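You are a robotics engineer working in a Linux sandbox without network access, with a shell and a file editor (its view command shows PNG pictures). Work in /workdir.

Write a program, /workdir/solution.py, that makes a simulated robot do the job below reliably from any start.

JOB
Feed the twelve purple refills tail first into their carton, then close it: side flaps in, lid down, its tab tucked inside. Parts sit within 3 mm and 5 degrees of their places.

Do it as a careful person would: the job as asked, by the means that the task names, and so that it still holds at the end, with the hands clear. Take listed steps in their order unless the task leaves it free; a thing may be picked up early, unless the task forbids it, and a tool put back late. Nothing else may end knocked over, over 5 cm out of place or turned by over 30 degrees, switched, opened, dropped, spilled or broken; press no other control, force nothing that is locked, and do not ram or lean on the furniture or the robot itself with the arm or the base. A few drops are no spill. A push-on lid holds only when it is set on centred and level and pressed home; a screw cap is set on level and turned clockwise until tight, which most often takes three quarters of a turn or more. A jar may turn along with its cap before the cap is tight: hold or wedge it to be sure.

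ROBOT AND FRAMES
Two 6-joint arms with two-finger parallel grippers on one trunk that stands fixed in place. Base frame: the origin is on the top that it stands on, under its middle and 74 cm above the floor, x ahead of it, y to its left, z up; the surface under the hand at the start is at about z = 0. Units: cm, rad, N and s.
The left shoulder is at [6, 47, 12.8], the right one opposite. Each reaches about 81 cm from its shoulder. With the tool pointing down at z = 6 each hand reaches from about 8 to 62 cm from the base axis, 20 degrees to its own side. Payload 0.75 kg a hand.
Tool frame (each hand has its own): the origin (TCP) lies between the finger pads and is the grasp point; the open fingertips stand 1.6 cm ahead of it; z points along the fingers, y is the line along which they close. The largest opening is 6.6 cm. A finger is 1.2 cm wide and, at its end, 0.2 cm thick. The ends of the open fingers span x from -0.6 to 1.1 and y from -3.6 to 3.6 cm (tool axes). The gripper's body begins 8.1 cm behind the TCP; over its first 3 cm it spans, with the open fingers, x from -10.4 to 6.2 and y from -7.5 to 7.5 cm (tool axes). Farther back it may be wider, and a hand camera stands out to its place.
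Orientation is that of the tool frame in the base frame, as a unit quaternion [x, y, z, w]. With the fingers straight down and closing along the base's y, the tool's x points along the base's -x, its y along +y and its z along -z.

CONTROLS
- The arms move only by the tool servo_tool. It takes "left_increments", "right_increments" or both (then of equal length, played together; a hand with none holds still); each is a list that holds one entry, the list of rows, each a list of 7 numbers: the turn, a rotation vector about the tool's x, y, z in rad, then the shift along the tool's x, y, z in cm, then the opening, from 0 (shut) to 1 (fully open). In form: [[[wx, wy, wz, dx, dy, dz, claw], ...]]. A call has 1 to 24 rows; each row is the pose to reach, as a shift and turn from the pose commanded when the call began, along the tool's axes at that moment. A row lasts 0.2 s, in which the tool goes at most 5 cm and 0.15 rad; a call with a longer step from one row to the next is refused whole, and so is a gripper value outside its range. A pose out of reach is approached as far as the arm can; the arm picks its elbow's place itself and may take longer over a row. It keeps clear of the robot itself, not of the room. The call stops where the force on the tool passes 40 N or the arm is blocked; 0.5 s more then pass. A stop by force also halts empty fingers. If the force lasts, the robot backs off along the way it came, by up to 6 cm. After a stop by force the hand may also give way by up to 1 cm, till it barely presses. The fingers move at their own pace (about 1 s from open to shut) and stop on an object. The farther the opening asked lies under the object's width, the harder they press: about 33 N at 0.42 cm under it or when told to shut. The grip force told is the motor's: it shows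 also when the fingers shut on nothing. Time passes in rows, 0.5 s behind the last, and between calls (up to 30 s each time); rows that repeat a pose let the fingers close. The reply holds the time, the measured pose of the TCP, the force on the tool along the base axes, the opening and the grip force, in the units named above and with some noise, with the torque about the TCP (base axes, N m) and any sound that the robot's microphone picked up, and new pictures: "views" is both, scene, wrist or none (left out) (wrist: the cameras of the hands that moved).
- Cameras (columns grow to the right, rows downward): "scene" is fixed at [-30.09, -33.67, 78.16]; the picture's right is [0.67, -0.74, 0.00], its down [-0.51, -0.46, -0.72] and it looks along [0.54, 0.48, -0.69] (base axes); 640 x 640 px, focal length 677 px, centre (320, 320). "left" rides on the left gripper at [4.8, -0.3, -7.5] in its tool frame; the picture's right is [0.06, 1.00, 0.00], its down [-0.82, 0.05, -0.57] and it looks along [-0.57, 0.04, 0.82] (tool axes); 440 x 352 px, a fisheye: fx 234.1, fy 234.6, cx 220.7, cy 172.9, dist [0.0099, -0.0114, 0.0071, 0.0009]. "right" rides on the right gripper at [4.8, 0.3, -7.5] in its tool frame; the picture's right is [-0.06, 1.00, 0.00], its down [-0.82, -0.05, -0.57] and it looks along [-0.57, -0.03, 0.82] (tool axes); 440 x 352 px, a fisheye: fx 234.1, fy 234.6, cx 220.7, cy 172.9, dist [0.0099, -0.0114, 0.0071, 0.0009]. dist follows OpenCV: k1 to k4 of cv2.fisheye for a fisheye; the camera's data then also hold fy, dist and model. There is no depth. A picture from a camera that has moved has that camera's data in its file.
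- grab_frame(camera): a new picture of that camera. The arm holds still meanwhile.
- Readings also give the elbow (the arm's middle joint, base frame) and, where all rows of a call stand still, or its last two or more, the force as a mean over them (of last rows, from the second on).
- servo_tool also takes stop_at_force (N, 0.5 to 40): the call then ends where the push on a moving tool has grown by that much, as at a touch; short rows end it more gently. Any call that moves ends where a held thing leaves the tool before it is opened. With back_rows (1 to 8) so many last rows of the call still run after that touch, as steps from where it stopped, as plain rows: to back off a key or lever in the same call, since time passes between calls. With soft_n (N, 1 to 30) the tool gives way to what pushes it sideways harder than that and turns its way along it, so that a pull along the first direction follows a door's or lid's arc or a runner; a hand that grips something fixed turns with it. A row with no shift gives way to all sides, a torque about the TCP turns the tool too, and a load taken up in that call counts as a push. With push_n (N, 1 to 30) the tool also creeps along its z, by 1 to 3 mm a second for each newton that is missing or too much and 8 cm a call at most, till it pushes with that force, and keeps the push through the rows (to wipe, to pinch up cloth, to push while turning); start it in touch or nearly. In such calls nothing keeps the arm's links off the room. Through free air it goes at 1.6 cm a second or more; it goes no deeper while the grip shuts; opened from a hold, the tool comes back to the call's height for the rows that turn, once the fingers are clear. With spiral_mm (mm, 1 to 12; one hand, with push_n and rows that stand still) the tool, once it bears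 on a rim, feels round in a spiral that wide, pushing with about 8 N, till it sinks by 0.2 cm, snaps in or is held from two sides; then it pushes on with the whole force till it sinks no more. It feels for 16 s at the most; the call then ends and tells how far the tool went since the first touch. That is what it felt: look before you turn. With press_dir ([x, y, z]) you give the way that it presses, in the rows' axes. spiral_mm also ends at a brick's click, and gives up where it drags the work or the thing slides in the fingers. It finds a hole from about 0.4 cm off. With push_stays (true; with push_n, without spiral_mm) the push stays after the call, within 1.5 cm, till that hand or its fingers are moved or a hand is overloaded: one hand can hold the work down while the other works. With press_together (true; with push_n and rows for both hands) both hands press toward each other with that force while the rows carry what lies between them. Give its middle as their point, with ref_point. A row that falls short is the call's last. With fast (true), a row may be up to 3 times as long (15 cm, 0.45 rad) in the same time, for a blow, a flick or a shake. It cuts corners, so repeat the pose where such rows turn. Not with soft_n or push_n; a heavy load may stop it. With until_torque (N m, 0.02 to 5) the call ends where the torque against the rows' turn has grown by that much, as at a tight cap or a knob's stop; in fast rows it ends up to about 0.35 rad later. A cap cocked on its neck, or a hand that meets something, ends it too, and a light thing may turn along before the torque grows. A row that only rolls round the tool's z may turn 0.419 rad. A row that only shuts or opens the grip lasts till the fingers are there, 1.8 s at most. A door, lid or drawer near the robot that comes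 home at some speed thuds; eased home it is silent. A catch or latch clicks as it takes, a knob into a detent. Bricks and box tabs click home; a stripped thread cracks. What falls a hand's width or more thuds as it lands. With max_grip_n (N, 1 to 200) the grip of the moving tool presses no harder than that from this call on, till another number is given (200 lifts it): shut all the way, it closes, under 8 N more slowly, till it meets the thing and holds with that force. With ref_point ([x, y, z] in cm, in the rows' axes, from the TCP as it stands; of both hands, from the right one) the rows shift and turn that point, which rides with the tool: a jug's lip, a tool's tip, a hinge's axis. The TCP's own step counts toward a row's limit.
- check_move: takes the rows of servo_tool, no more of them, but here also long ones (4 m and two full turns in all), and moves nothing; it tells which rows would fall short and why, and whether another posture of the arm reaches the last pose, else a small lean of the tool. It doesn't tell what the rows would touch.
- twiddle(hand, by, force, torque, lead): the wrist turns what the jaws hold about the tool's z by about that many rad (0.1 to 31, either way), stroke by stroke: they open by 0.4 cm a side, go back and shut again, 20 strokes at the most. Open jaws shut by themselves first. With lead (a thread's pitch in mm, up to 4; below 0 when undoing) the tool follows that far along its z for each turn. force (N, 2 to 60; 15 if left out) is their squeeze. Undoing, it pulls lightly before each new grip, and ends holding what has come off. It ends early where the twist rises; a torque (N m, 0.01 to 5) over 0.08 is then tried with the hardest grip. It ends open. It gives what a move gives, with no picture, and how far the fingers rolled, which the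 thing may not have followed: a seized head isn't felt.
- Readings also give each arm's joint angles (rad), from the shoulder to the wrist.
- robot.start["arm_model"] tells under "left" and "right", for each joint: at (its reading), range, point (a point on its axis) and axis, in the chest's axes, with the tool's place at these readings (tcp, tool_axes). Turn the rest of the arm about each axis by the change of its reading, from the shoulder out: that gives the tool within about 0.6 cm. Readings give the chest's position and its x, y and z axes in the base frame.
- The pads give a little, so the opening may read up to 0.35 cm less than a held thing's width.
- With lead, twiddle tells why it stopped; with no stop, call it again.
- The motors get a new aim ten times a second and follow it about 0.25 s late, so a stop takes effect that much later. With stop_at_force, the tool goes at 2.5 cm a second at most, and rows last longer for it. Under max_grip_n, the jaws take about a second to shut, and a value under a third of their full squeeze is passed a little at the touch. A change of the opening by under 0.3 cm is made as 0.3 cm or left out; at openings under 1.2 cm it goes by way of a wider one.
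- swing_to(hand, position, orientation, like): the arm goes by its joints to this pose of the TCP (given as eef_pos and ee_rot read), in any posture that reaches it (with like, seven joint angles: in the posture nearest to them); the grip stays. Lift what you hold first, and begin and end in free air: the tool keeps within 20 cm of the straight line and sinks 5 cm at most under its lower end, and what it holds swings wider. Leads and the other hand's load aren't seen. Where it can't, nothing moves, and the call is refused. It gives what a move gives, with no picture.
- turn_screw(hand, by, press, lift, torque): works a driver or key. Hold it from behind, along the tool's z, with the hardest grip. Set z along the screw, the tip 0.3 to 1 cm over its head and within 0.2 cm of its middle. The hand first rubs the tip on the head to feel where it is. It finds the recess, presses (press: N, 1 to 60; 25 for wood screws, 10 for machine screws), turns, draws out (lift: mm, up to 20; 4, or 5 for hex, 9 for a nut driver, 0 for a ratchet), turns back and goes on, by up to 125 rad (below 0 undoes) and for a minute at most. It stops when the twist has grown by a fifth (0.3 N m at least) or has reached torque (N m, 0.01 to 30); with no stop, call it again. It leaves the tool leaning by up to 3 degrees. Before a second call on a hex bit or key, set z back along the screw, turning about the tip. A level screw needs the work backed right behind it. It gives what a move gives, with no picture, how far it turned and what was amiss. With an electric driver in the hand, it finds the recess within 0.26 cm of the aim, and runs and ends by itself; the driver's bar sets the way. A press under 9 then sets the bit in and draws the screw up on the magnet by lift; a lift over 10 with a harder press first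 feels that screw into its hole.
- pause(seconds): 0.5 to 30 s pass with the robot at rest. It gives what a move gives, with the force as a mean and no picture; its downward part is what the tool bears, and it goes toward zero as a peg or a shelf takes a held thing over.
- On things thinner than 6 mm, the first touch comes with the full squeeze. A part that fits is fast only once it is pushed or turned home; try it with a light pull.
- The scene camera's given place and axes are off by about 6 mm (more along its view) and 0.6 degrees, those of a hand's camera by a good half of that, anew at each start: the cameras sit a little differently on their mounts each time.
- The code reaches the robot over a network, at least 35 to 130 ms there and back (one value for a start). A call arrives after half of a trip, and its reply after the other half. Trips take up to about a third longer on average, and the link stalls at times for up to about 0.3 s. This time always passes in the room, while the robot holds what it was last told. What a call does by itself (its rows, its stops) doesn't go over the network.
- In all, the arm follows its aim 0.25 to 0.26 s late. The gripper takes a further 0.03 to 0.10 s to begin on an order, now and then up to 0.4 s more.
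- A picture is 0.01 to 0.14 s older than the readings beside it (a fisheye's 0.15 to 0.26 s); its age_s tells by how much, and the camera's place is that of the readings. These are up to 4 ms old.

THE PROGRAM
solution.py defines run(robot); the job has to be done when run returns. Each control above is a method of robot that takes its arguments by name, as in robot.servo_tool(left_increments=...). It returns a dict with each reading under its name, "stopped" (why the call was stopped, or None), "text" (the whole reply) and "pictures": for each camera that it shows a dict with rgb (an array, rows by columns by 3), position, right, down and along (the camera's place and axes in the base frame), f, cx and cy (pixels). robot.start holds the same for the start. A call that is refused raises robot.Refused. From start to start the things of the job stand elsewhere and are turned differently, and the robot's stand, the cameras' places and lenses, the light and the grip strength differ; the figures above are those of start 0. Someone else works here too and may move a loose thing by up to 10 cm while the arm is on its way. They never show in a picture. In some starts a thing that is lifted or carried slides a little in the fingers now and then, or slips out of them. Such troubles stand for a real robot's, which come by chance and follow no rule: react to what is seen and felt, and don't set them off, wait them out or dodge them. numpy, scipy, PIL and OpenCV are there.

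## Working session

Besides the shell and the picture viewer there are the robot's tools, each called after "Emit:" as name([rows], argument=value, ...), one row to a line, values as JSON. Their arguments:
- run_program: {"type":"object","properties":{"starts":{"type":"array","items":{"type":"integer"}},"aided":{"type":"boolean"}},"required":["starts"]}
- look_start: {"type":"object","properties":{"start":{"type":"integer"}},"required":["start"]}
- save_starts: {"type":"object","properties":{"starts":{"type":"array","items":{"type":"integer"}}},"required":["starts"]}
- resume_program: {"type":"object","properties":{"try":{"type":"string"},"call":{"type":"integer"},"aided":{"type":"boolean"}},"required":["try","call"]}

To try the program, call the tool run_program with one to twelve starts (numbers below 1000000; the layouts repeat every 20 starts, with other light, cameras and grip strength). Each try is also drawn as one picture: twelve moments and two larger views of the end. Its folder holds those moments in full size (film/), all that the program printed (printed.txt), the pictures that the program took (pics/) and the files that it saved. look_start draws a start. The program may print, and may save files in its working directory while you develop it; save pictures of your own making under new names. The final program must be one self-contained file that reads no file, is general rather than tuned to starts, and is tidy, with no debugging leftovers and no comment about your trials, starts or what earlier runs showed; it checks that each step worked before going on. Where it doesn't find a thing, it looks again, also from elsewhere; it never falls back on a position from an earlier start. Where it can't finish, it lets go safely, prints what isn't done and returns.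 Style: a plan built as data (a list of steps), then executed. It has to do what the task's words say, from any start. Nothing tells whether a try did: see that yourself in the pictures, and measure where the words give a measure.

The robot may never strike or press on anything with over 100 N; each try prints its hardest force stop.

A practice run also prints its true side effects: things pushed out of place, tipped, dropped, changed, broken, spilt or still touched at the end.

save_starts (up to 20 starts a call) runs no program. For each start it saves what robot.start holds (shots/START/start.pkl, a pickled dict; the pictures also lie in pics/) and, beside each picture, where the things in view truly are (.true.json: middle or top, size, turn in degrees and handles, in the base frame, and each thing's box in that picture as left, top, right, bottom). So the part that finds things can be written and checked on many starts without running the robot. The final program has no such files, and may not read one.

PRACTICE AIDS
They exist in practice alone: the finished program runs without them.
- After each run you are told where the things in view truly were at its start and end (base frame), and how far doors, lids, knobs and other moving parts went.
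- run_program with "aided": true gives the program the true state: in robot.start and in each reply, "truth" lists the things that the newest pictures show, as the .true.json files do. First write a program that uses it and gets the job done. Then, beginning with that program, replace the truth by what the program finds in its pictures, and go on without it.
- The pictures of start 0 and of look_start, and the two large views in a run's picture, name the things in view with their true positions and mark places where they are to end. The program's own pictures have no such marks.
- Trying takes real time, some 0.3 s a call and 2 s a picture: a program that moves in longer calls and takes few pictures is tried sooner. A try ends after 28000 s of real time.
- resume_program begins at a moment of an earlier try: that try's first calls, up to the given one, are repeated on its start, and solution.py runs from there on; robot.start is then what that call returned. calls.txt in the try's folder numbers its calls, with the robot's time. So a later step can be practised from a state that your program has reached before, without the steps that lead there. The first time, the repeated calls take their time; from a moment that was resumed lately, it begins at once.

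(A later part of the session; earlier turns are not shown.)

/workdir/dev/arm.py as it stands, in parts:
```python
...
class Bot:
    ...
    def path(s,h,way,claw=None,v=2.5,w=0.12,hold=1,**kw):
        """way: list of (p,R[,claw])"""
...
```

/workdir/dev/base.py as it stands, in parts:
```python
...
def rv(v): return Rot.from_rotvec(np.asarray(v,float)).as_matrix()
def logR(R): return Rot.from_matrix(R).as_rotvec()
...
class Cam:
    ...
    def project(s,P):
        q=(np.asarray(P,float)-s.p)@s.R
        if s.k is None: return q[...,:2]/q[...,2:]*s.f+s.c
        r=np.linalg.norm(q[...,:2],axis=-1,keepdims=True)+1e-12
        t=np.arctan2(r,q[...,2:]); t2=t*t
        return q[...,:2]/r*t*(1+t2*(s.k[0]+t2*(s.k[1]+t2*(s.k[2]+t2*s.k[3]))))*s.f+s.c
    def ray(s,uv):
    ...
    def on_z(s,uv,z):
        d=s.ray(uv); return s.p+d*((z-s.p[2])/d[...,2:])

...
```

View /workdir/v/a.png

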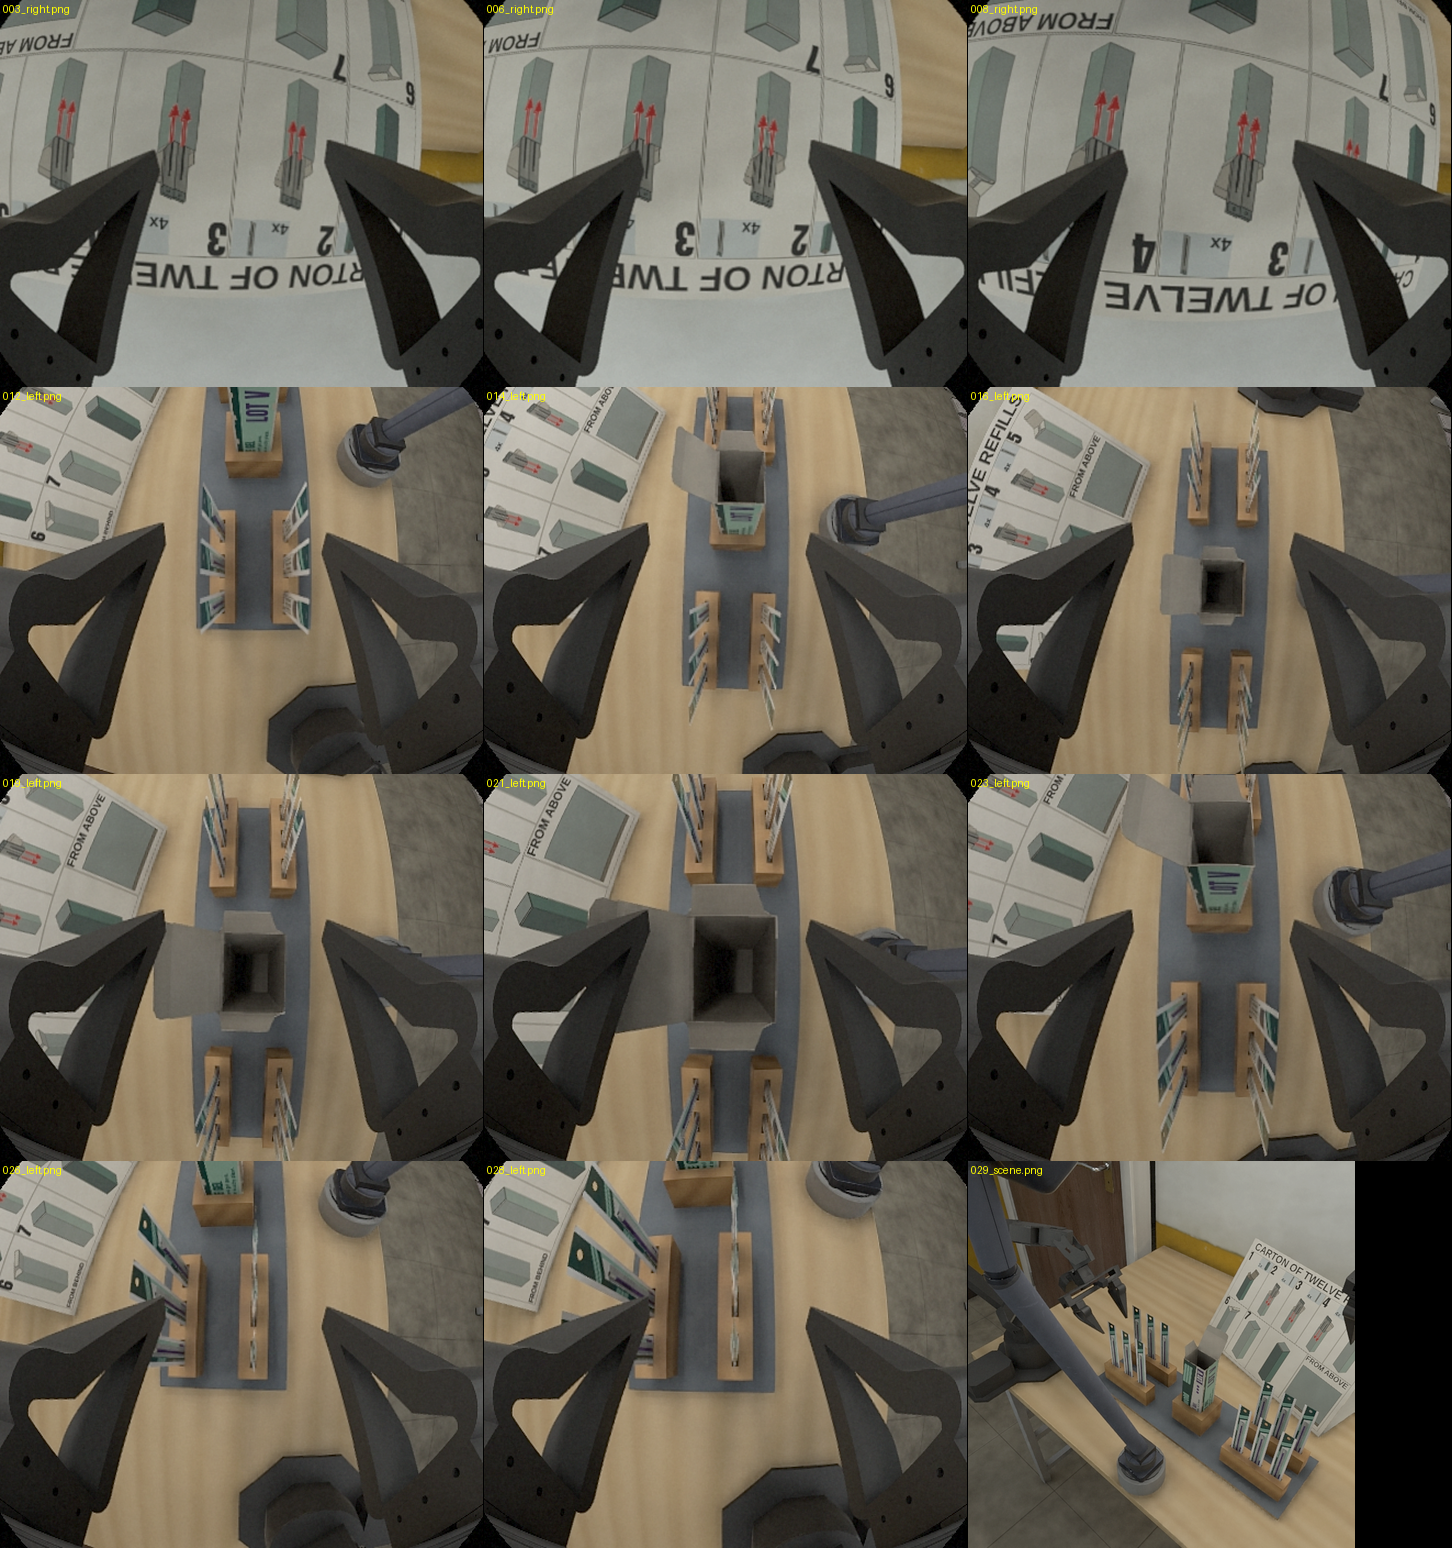

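```bash
cd /workdir; python3 -c "
from PIL import Image
P='runs/003_start0/pics/'
W=Image.new('RGB',(1600,1300))
def put(f,box,at,s,rot=0):
    i=Image.open(P+f).crop(box).rotate(rot); i=i.resize((i.size[0]*s,i.size[1]*s),Image.BICUBIC).point(lambda v:int(255*(v/255)**.7)); W.paste(i,at)
put('008_right.png',(215,50,295,210),(0,0),5,180)
put('003_right.png',(235,60,305,200),(400,0),5,180)
put('003_right.png',(130,50,200,200),(760,0),5,180)
put('006_right.png',(300,0,380,100),(1130,0),5,180)
put('028_left.png',(60,0,260,125),(0,800),4)
put('021_left.png',(90,90,290,260),(800,760),3)
W.save('v/a.png')
"
```

```text
(no output)
```

View /workdir/v/a.png

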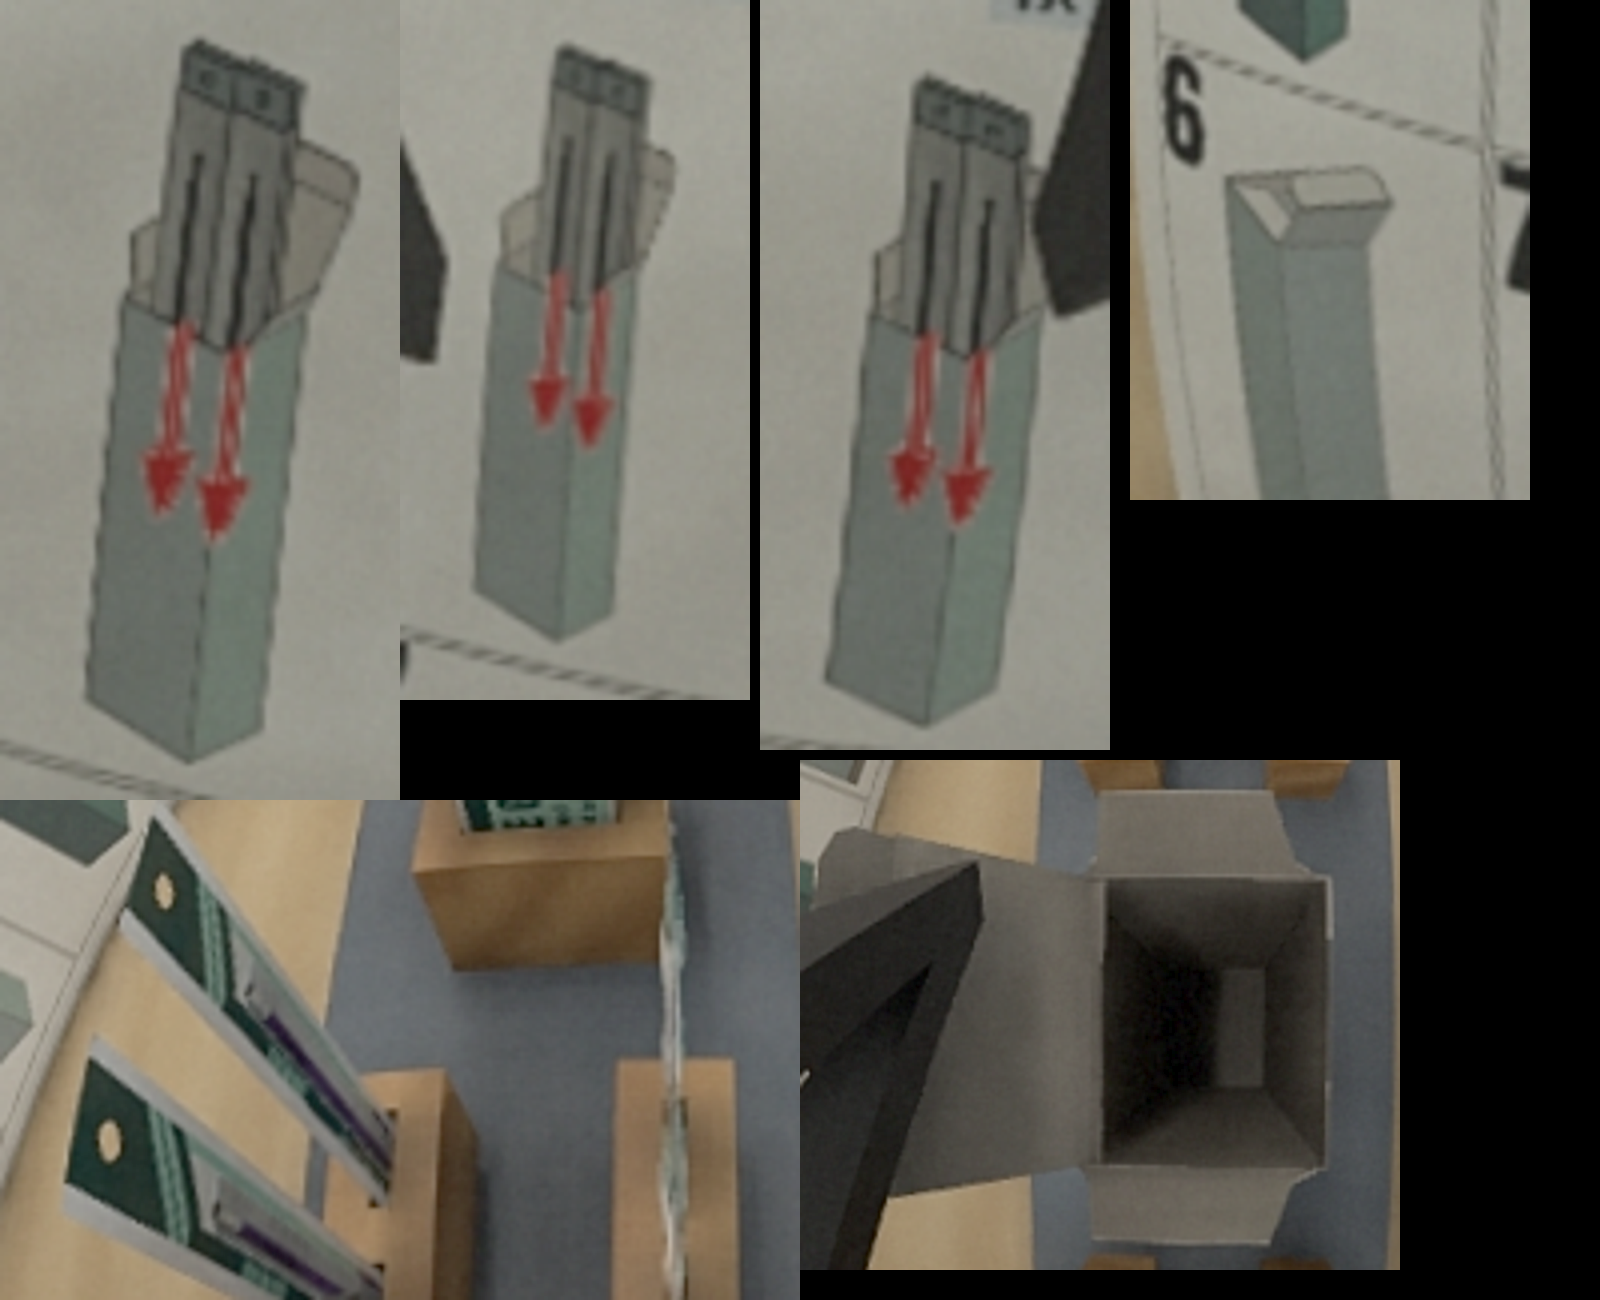

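View /workdir/runs/003_start0/film.png

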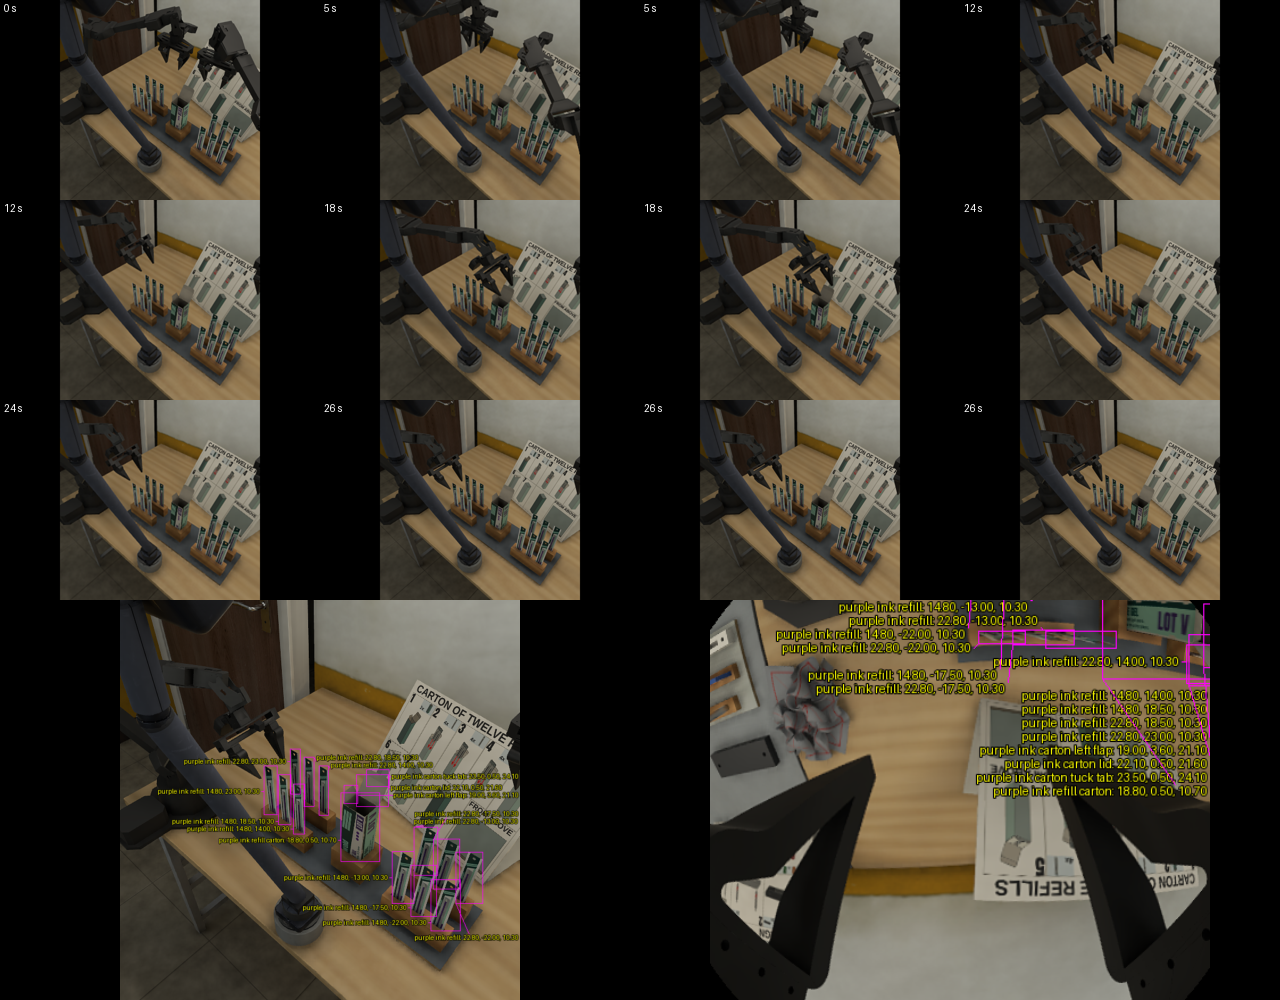

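```bash
cd /workdir; ls runs/003_start0/film; python3 -c "
import pickle
from PIL import Image
import glob
for f in sorted(glob.glob('runs/003_start0/film/*')): print(f,Image.open(f).size)
d=pickle.load(open('runs/003_start0/a7.pkl','rb'))
for t in d['truth'] if isinstance(d['truth'],list) else [d['truth']]: print(t)
"
```

```text
00_0s.png
01_5s.png
02_5s.png
03_12s.png
04_12s.png
05_18s.png
06_18s.png
07_24s.png
08_24s.png
09_26s.png
10_26s.png
11_26s.png
runs/003_start0/film/00_0s.png (640, 400)
runs/003_start0/film/01_5s.png (640, 400)
runs/003_start0/film/02_5s.png (640, 400)
runs/003_start0/film/03_12s.png (640, 400)
runs/003_start0/film/04_12s.png (640, 400)
runs/003_start0/film/05_18s.png (640, 400)
runs/003_start0/film/06_18s.png (640, 400)
runs/003_start0/film/07_24s.png (640, 400)
runs/003_start0/film/08_24s.png (640, 400)
runs/003_start0/film/09_26s.png (640, 400)
runs/003_start0/film/10_26s.png (640, 400)
runs/003_start0/film/11_26s.png (640, 400)
{'name': 'purple ink refill', 'centre': [14.8, 14.0, 10.3], 'size': [18.0, 2.7, 0.4], 'yaw': 1.0, 'tilt': 90, 'foot_top_z': [1.3, 19.3]}
{'name': 'purple ink refill', 'centre': [22.8, 14.0, 10.3], 'size': [18.0, 2.7, 0.4], 'yaw': 1.0, 'tilt': 90, 'foot_top_z': [1.3, 19.3]}
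{'name': 'purple ink refill', 'centre': [14.8, 18.5, 10.3], 'size': [18.0, 2.7, 0.4], 'yaw': 1.0, 'tilt': 90, 'foot_top_z': [1.3, 19.3]}
{'name': 'purple ink refill', 'centre': [22.8, 18.5, 10.3], 'size': [18.0, 2.7, 0.4], 'yaw': 1.0, 'tilt': 90, 'foot_top_z': [1.3, 19.3]}
{'name': 'purple ink refill', 'centre': [14.8, 23.0, 10.3], 'size': [18.0, 2.7, 0.4], 'yaw': 1.0, 'tilt': 90, 'foot_top_z': [1.3, 19.3]}
{'name': 'purple ink refill', 'centre': [22.8, 23.0, 10.3], 'size': [18.0, 2.7, 0.4], 'yaw': 1.0, 'tilt': 90, 'foot_top_z': [1.3, 19.3]}
{'name': 'purple ink refill', 'centre': [14.8, -13.0, 10.3], 'size': [18.0, 2.7, 0.4], 'yaw': 1.0, 'tilt': 90, 'foot_top_z': [1.3, 19.3]}
{'name': 'purple ink refill', 'centre': [22.8, -13.0, 10.3], 'size': [18.0, 2.7, 0.4], 'yaw': 1.0, 'tilt': 90, 'foot_top_z': [1.3, 19.3]}
{'name': 'purple ink refill', 'centre': [14.8, -17.5, 10.3], 'size': [18.0, 2.7, 0.4], 'yaw': 1.0, 'tilt': 90, 'foot_top_z': [1.3, 19.3]}
{'name': 'purple ink refill', 'centre': [22.8, -17.5, 10.3], 'size': [18.0, 2.7, 0.4], 'yaw': 1.0, 'tilt': 90, 'foot_top_z': [1.3, 19.3]}
{'name': 'purple ink refill', 'centre': [14.8, -22.0, 10.3], 'size': [18.0, 2.7, 0.4], 'yaw': 1.0, 'tilt': 90, 'foot_top_z': [1.3, 19.3]}
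{'name': 'purple ink refill', 'centre': [22.8, -22.0, 10.3], 'size': [18.0, 2.7, 0.4], 'yaw': 1.0, 'tilt': 90, 'foot_top_z': [1.3, 19.3]}
{'name': 'purple ink carton left flap', 'centre': [19.0, 3.6, 21.1], 'handles': [[18.8, 3.9, 21.7]], 'moves': 'turns', 'axis': [-1.0, 0.0, 0.0], 'pivot': [18.8, 3.2, 20.1], 'now': 112.0, 'shut_open': [0.0, 140.0]}
{'name': 'purple ink carton lid', 'centre': [22.1, 0.5, 21.6], 'handles': [[23.2, 0.5, 23.2]], 'moves': 'turns', 'axis': [0.0, 1.0, 0.0], 'pivot': [20.9, 0.5, 20.1], 'now': 123.8, 'shut_open': [0.0, 150.0]}
{'name': 'purple ink carton tuck tab', 'centre': [23.5, 0.5, 24.1], 'handles': [[23.8, 0.5, 24.5]], 'moves': 'turns', 'axis': [0.0, -1.0, 0.0], 'pivot': [23.3, 0.5, 23.4], 'now': 12.0, 'shut_open': [100.0, 0.0]}
{'name': 'purple ink refill carton', 'centre': [18.8, 0.5, 10.7], 'size': [5.4, 4.7, 18.8], 'yaw': -90.0, 'tilt': 0, 'foot_top_z': [1.3, 20.1]}
```

```bash
cd /workdir; cat > t2.py <<'E'
import sys; sys.path.insert(0,'dev')
from base import *
from scipy.optimize import least_squares
np.set_printoptions(precision=2,suppress=True,linewidth=150)
d=pickle.load(open('shots/0/start.pkl','rb'))
c=Cam(d['pictures']['scene'])
def px(x,y): return np.array([320+x/4-.5,250+y/4-.5])
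O=np.array([18.8,.5,0])
P=np.array([[14.8,-13+1.35,19.3],[14.8,-13-1.35,19.3],[14.8,-22+1.35,19.3],[14.8,-22-1.35,19.3],[22.8,-13+1.35,19.3],[22.8,-22-1.35,19.3],[16.75,3.2,20.1],[16.75,-2.2,20.1],[20.85,-2.2,20.1],[20.85,3.2,20.1]])
U=np.array([px(*u) for u in [(520,608),(598,657),(810,790),(895,845),(675,452),(1040,660),(152,308),(290,386),(375,318),(240,243)]])
print(c.project(P)-U)
R0=c.R.copy()
def f(x): c.R=rv(x)@R0; return (c.project(P)-U).ravel()
r=least_squares(f,np.zeros(3)); print(f(r.x))
for z in (4.5,5,5.5,6,6.5):
    print(z,'holder',c.on_z(np.array([px(72,588),px(265,712),px(402,592)]),z)[:,:2].ravel()-np.tile(O[:2],3),'rack',c.on_z(np.array([px(398,885),px(458,828),px(858,1105),px(810,1172)]),z)[:,:2].ravel()-np.tile(O[:2],4))
print(c.on_z(np.array([px(70,692),px(255,820),px(385,695),px(383,975),px(1040,988)]),.3)-O)
print(c.on_z(np.array([[512,590],[216,357]]),.3)-O)
E
python3 t2.py
```

```text
[[-6.86  0.99]
 [-5.89  1.61]
 [-8.21  0.2 ]
 [-6.39  0.95]
 [-6.78  0.64]
 [-6.31  1.41]
 [-5.4  -0.47]
 [-5.12  1.24]
 [-5.71  0.27]
 [-6.46 -1.1 ]]
[-0.5   0.48  0.63  0.99 -1.24 -0.65  0.81  0.01 -0.57 -0.2   0.76  0.13  0.23 -0.46  0.7   1.03  0.03 -0.11 -0.94 -1.25]
4.5 holder [-2.26  5.66 -2.03 -2.75  5.27 -3.12] rack [ -4.61 -10.14  -1.56 -10.31  -1.78 -24.88  -4.62 -24.91]
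5 holder [-2.58  5.39 -2.35 -2.96  4.9  -3.33] rack [ -4.92 -10.3   -1.88 -10.47  -2.1  -24.94  -4.92 -24.97]
5.5 holder [-2.9   5.12 -2.67 -3.18  4.53 -3.54] rack [ -5.22 -10.46  -2.21 -10.63  -2.42 -25.01  -5.22 -25.04]
6 holder [-3.21  4.85 -2.99 -3.39  4.17 -3.75] rack [ -5.52 -10.63  -2.53 -10.79  -2.74 -25.07  -5.52 -25.1 ]
6.5 holder [-3.53  4.58 -3.3  -3.6   3.8  -3.96] rack [ -5.82 -10.79  -2.85 -10.95  -3.06 -25.13  -5.82 -25.16]
[[ -3.3    4.82   0.3 ]
 [ -3.22  -3.55   0.3 ]
 [  4.08  -3.7    0.3 ]
 [ -5.23 -10.44   0.3 ]
 [  8.57 -26.67   0.3 ]]
[[ -8.17 -26.56   0.3 ]
 [ -6.23  27.55   0.3 ]]
```

```bash
cd /workdir; cat > dev/fit.py <<'E'

from scipy.ndimage import map_coordinates
DIM=dict(mx=7.5,my=27.2,mz=0.3,hx=3.65,hy=4.2,hz=6.3,rx=1.5,ry=7.2,rz=6.3)
RIM_Z=20.1; HALF_X=2.05; HALF_Y=2.7
SLOTS=[(x,sg*y) for sg in (1,-1) for y in (22.5,18.,13.5) for x in (-4.,4.)]
def boxes(D=DIM):
    B=[((-D['mx'],-D['my'],0),(D['mx'],D['my'],D['mz'])),((-D['hx'],-D['hy'],D['mz']),(D['hx'],D['hy'],D['hz']))]
    B+=[((x-D['rx'],y-D['ry'],D['mz']),(x+D['rx'],y+D['ry'],D['rz'])) for x in (-4,4) for y in (-18,18)]
    return np.array(B,float)
def hiders(slots=SLOTS):
    B=[((-2.2,-2.85,6),(2.2,2.85,20.1)),((-2.1,-3.7,20),(2.1,3.7,22)),((2,-2.8,20),(3.4,2.8,22.5)),((3,-2.8,21.5),(5.3,2.8,25))]
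    B+=[((x-.3,y-1.45,6),(x+.3,y+1.45,19.4)) for x,y in slots]
    return np.array(B,float)
def edge_samples(B,step=0.6,ref=None):
    P=[];T=[];I=[]
    for i,(lo,hi) in enumerate(B):
        rlo,rhi=(lo,hi) if ref is None else ref[i]
        for a in range(3):
            u,v=(a+1)%3,(a+2)%3; n=max(1,int((rhi[a]-rlo[a])/step))
            for cu in (lo[u],hi[u]):
                for cv in (lo[v],hi[v]):
                    p=np.zeros((n,3)); p[:,u]=cu; p[:,v]=cv; p[:,a]=lo[a]+(hi[a]-lo[a])*(np.arange(n)+.5)/n
                    P.append(p); T.append(np.tile(np.eye(3)[a],(n,1))); I+=[i]*n
    return np.concatenate(P),np.concatenate(T),np.array(I)
def first_hit(o,d,B):
    d=np.where(abs(d)<1e-9,1e-9,d)[:,None,:]
    a=(B[None,:,0]-o)/d; b=(B[None,:,1]-o)/d
    near=np.minimum(a,b).max(-1); far=np.maximum(a,b).min(-1)
    t=np.where((near<far)&(near>0),near,np.inf)
    return np.where(np.isfinite(t.min(1)),t.argmin(1),-1),t.min(1)
def warmth(rgb,sigma=0.7):
    g=cv2.GaussianBlur(rgb.astype(np.float32),(0,0),sigma); return g[...,0]-g[...,2]
def sample(img,uv): return map_coordinates(img,[uv[...,1],uv[...,0]],order=1,mode='nearest')
def seen_edges(cam,P,T,I,B,H,free,gap=2.0):
    uv=cam.project(P); t=cam.project(P+.05*T)-uv; ln=np.linalg.norm(t,axis=1); n=np.stack([-t[:,1],t[:,0]],1)/(ln[:,None]+1e-9)
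    h,w=free.shape
    ok=((P-cam.p)@cam.R[:,2]>1)&(uv[:,0]>4)&(uv[:,0]<w-5)&(uv[:,1]>4)&(uv[:,1]<h-5)&(ln>.03)
    k=np.flatnonzero(ok); k=k[sample(free,uv[k])>.5]
    A=np.concatenate([B,H]); 
    ia,_=first_hit(cam.p,cam.ray(uv[k]+gap*n[k]),A); ib,_=first_hit(cam.p,cam.ray(uv[k]-gap*n[k]),A)
    i0,t0=first_hit(cam.p,cam.ray(uv[k]),A+np.array([.02,-.02])[None,:,None])
    vis=t0>np.linalg.norm(P[k]-cam.p,axis=1)-.05
    wa,wb=(ia!=0),(ib!=0)
    use=vis&(wa!=wb)&(ia<len(B))&(ib<len(B))&np.where(I[k]==0,(ia<1)&(ib<1),(ia==I[k])|(ib==I[k]))
    k=k[use]; return k,uv[k],n[k]*np.where(wa[use],1,-1)[:,None]
def find_edges(W,uv,n,reach):
    s=np.arange(-reach-1,reach+1.01,.5)
    prof=sample(W,uv[:,None]+s[None,:,None]*n[:,None]); g=prof[:,4:]-prof[:,:-4]; s=s[2:-2]
    j=np.clip((g*(1-.3*(s/reach)**2)).argmax(1),1,len(s)-2); r=np.arange(len(j))
    a,b,c=g[r,j-1],g[r,j],g[r,j+1]
    off=s[j]+.5*np.clip(.5*(a-c)/np.minimum(a-2*b+c,-1e-6),-1,1)
    return off,b
def moved(cam,x):
    c=copy.copy(cam); c.p=cam.p+x[:3]; c.R=rv(x[3:])@cam.R; return c
def refine(cam,W,free,H,D=DIM,reaches=(8,5,3,2,2)):
    B=boxes(D); P,T,I=edge_samples(B)
    for reach in reaches:
        k,uv,n=seen_edges(cam,P,T,I,B,H,free); off,g=find_edges(W,uv,n,reach)
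        ok=g>.25*np.percentile(g,75); k,uv,n,off=k[ok],uv[ok],n[ok],off[ok]
        J=np.stack([((moved(cam,e).project(P[k])-uv)*n).sum(1)/e.sum() for e in np.eye(6)*1e-4],1)
        x=np.zeros(6); sc=max(.5,reach/4)
        for _ in range(8):
            res=off-J@x; w=1/(1+(res/sc)**2)
            x=np.linalg.solve(J.T@(J*w[:,None])+np.diag([.1,.1,.1,10,10,10]),J.T@(w*off))
        cam=moved(cam,x)
    return cam,dict(k=k,q=uv+off[:,None]*n,n=n,res=off-J@x,seen=len(ok))
import copy
def coarse(cam,W,free,H,D=DIM,span=8,step=1.0):
    """search over the camera's turn"""
    B=boxes(D); P,T,I=edge_samples(B,1.0)
    k,uv,n=seen_edges(cam,P,T,I,B,H,np.ones_like(free))
    Wb=cv2.GaussianBlur(W,(0,0),1.5); best=(-1e9,None)
    g=np.radians(np.arange(-span,span+.01,step))
    grid=np.array([(a,b,c) for a in g for b in g for c in g[::2]])
    J=np.stack([(moved(cam,np.r_[0,0,0,cam.R@e]).project(P[k])-uv)/.02 for e in np.eye(3)*.02],-1)
    U=uv[None]+np.einsum('nij,gj->gni',J,grid)
    def at(img,q): return img[np.clip(q[...,1]+.5,0,img.shape[0]-1).astype(int),np.clip(q[...,0]+.5,0,img.shape[1]-1).astype(int)]
    sc=(np.clip(at(Wb,U+3*n)-at(Wb,U-3*n),-40,60)*at(free,U)).mean(1)
    return moved(cam,np.r_[0,0,0,cam.R@grid[sc.argmax()]])
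def free_mask(rgb):
    g=cv2.GaussianBlur(rgb.astype(np.float32),(0,0),1.0).max(2)
    return np.ones(g.shape,np.float32)
E
cat > t3.py <<'E'
import sys; sys.path.insert(0,'dev')
exec(open('dev/base.py').read()); exec(open('dev/fit.py').read())
from scipy.optimize import least_squares
np.set_printoptions(precision=2,suppress=True,linewidth=150)
O=np.array([18.8,.5,0]); H=hiders()
cams=[]
for i in range(8):
    d=pickle.load(open(f'runs/003_start0/a{i}.pkl','rb')); c=Cam(d['pic']); c.p-=O; cams.append(c)
read=list(cams)
D=dict(DIM); keys=['mx','my','hx','hy','hz','rx','ry','rz']
for it in range(4):
    out=[]
    for i,c in enumerate(cams):
        W=warmth(c.rgb); fr=free_mask(c.rgb)
        if it==0: c=coarse(c,W,fr,H)
        cams[i],o=refine(c,W,fr,H,D); out.append(o)
    ref=boxes(D)
    def f(x):
        DD={**D,**dict(zip(keys,x[:8]))}; P,_,_=edge_samples(boxes(DD),ref=ref)
        return np.concatenate([((moved(c,x[8+6*i:14+6*i]).project(P[o['k']])-o['q'])*o['n']).sum(1) for i,(c,o) in enumerate(zip(cams,out))])
    r=least_squares(f,np.r_[[D[k] for k in keys],np.zeros(6*len(cams))],loss='cauchy',f_scale=.4)
    D.update(zip(keys,r.x[:8])); cams=[moved(c,r.x[8+6*i:14+6*i]) for i,c in enumerate(cams)]
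    print({k:round(float(v),2) for k,v in D.items()},np.median(abs(r.fun)))
ims=[]
for c,c0,o in zip(cams,read,out):
    print(c0.p,c.p-c0.p,np.degrees(logR(c.R@c0.R.T)),len(o['k']),np.median(abs(o['res'])))
    im=cv2.resize(c.rgb,None,fx=2,fy=2,interpolation=cv2.INTER_CUBIC)
    P,_,_=edge_samples(boxes(D))
    for u in o['q']: cv2.circle(im,tuple(int(v*2+1) for v in u),1,(255,0,0),-1)
    for u in c.project(np.array([[a*HALF_X,b*HALF_Y,RIM_Z] for a in (-1,1) for b in (-1,1)]+[[x,y+e*1.35,19.3] for x,y in SLOTS for e in (-1,1)])): cv2.circle(im,tuple(int(v*2+1) for v in u),2,(0,255,0),-1)
    ims.append(im[:,200:680])
cv2.imwrite('v/a.png',np.vstack([np.hstack(ims[:4]),np.hstack(ims[4:])])[...,::-1])
E
python3 t3.py
```

```text
{'mx': 7.91, 'my': 26.83, 'mz': 0.3, 'hx': 3.73, 'hy': 4.25, 'hz': 5.17, 'rx': 1.55, 'ry': 7.17, 'rz': 5.42} 0.2591075536467809
{'mx': 8.08, 'my': 26.76, 'mz': 0.3, 'hx': 3.73, 'hy': 4.43, 'hz': 5.21, 'rx': 1.59, 'ry': 7.07, 'rz': 4.51} 0.2494770841414046
{'mx': 8.32, 'my': 26.83, 'mz': 0.3, 'hx': 3.77, 'hy': 4.28, 'hz': 6.02, 'rx': 1.57, 'ry': 7.13, 'rz': 4.94} 0.21530485660912904
{'mx': 8.42, 'my': 26.85, 'mz': 0.3, 'hx': 3.78, 'hy': 4.19, 'hz': 6.31, 'rx': 1.58, 'ry': 7.16, 'rz': 5.15} 0.22164692257539526
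[ 0.4  20.31 38.44] [-0.2  -0.19 -1.35] [ 2.61 -4.59 -2.1 ] 266 0.18343310832740362
[ 0.39 10.48 42.06] [-0.36 -0.28 -1.19] [ 1.47 -4.62 -1.05] 385 0.30705722364298615
[ 0.51  0.75 45.94] [-0.44 -0.55 -1.02] [ 1.19 -4.47 -0.44] 470 0.3643915937530522
[ 0.6   0.52 37.53] [-1.28 -0.48 -1.06] [ 1.25 -5.73 -1.7 ] 389 0.41868541246171026
[ 0.5   0.68 33.09] [-1.2  -0.53 -1.07] [ 1.26 -5.52 -2.32] 318 0.3060793920187388
[ 0.45 10.05 36.13] [-0.61 -0.29 -1.16] [ 1.52 -4.79 -1.91] 281 0.20792095107153485
[-3.69 23.38 34.52] [-0.24 -0.14 -1.33] [ 2.07 -4.55 -1.47] 260 0.15383648976238912
[-3.76 23.57 29.69] [-0.38 -0.1  -1.35] [ 2.11 -4.62 -2.1 ] 219 0.16579162873225153
```

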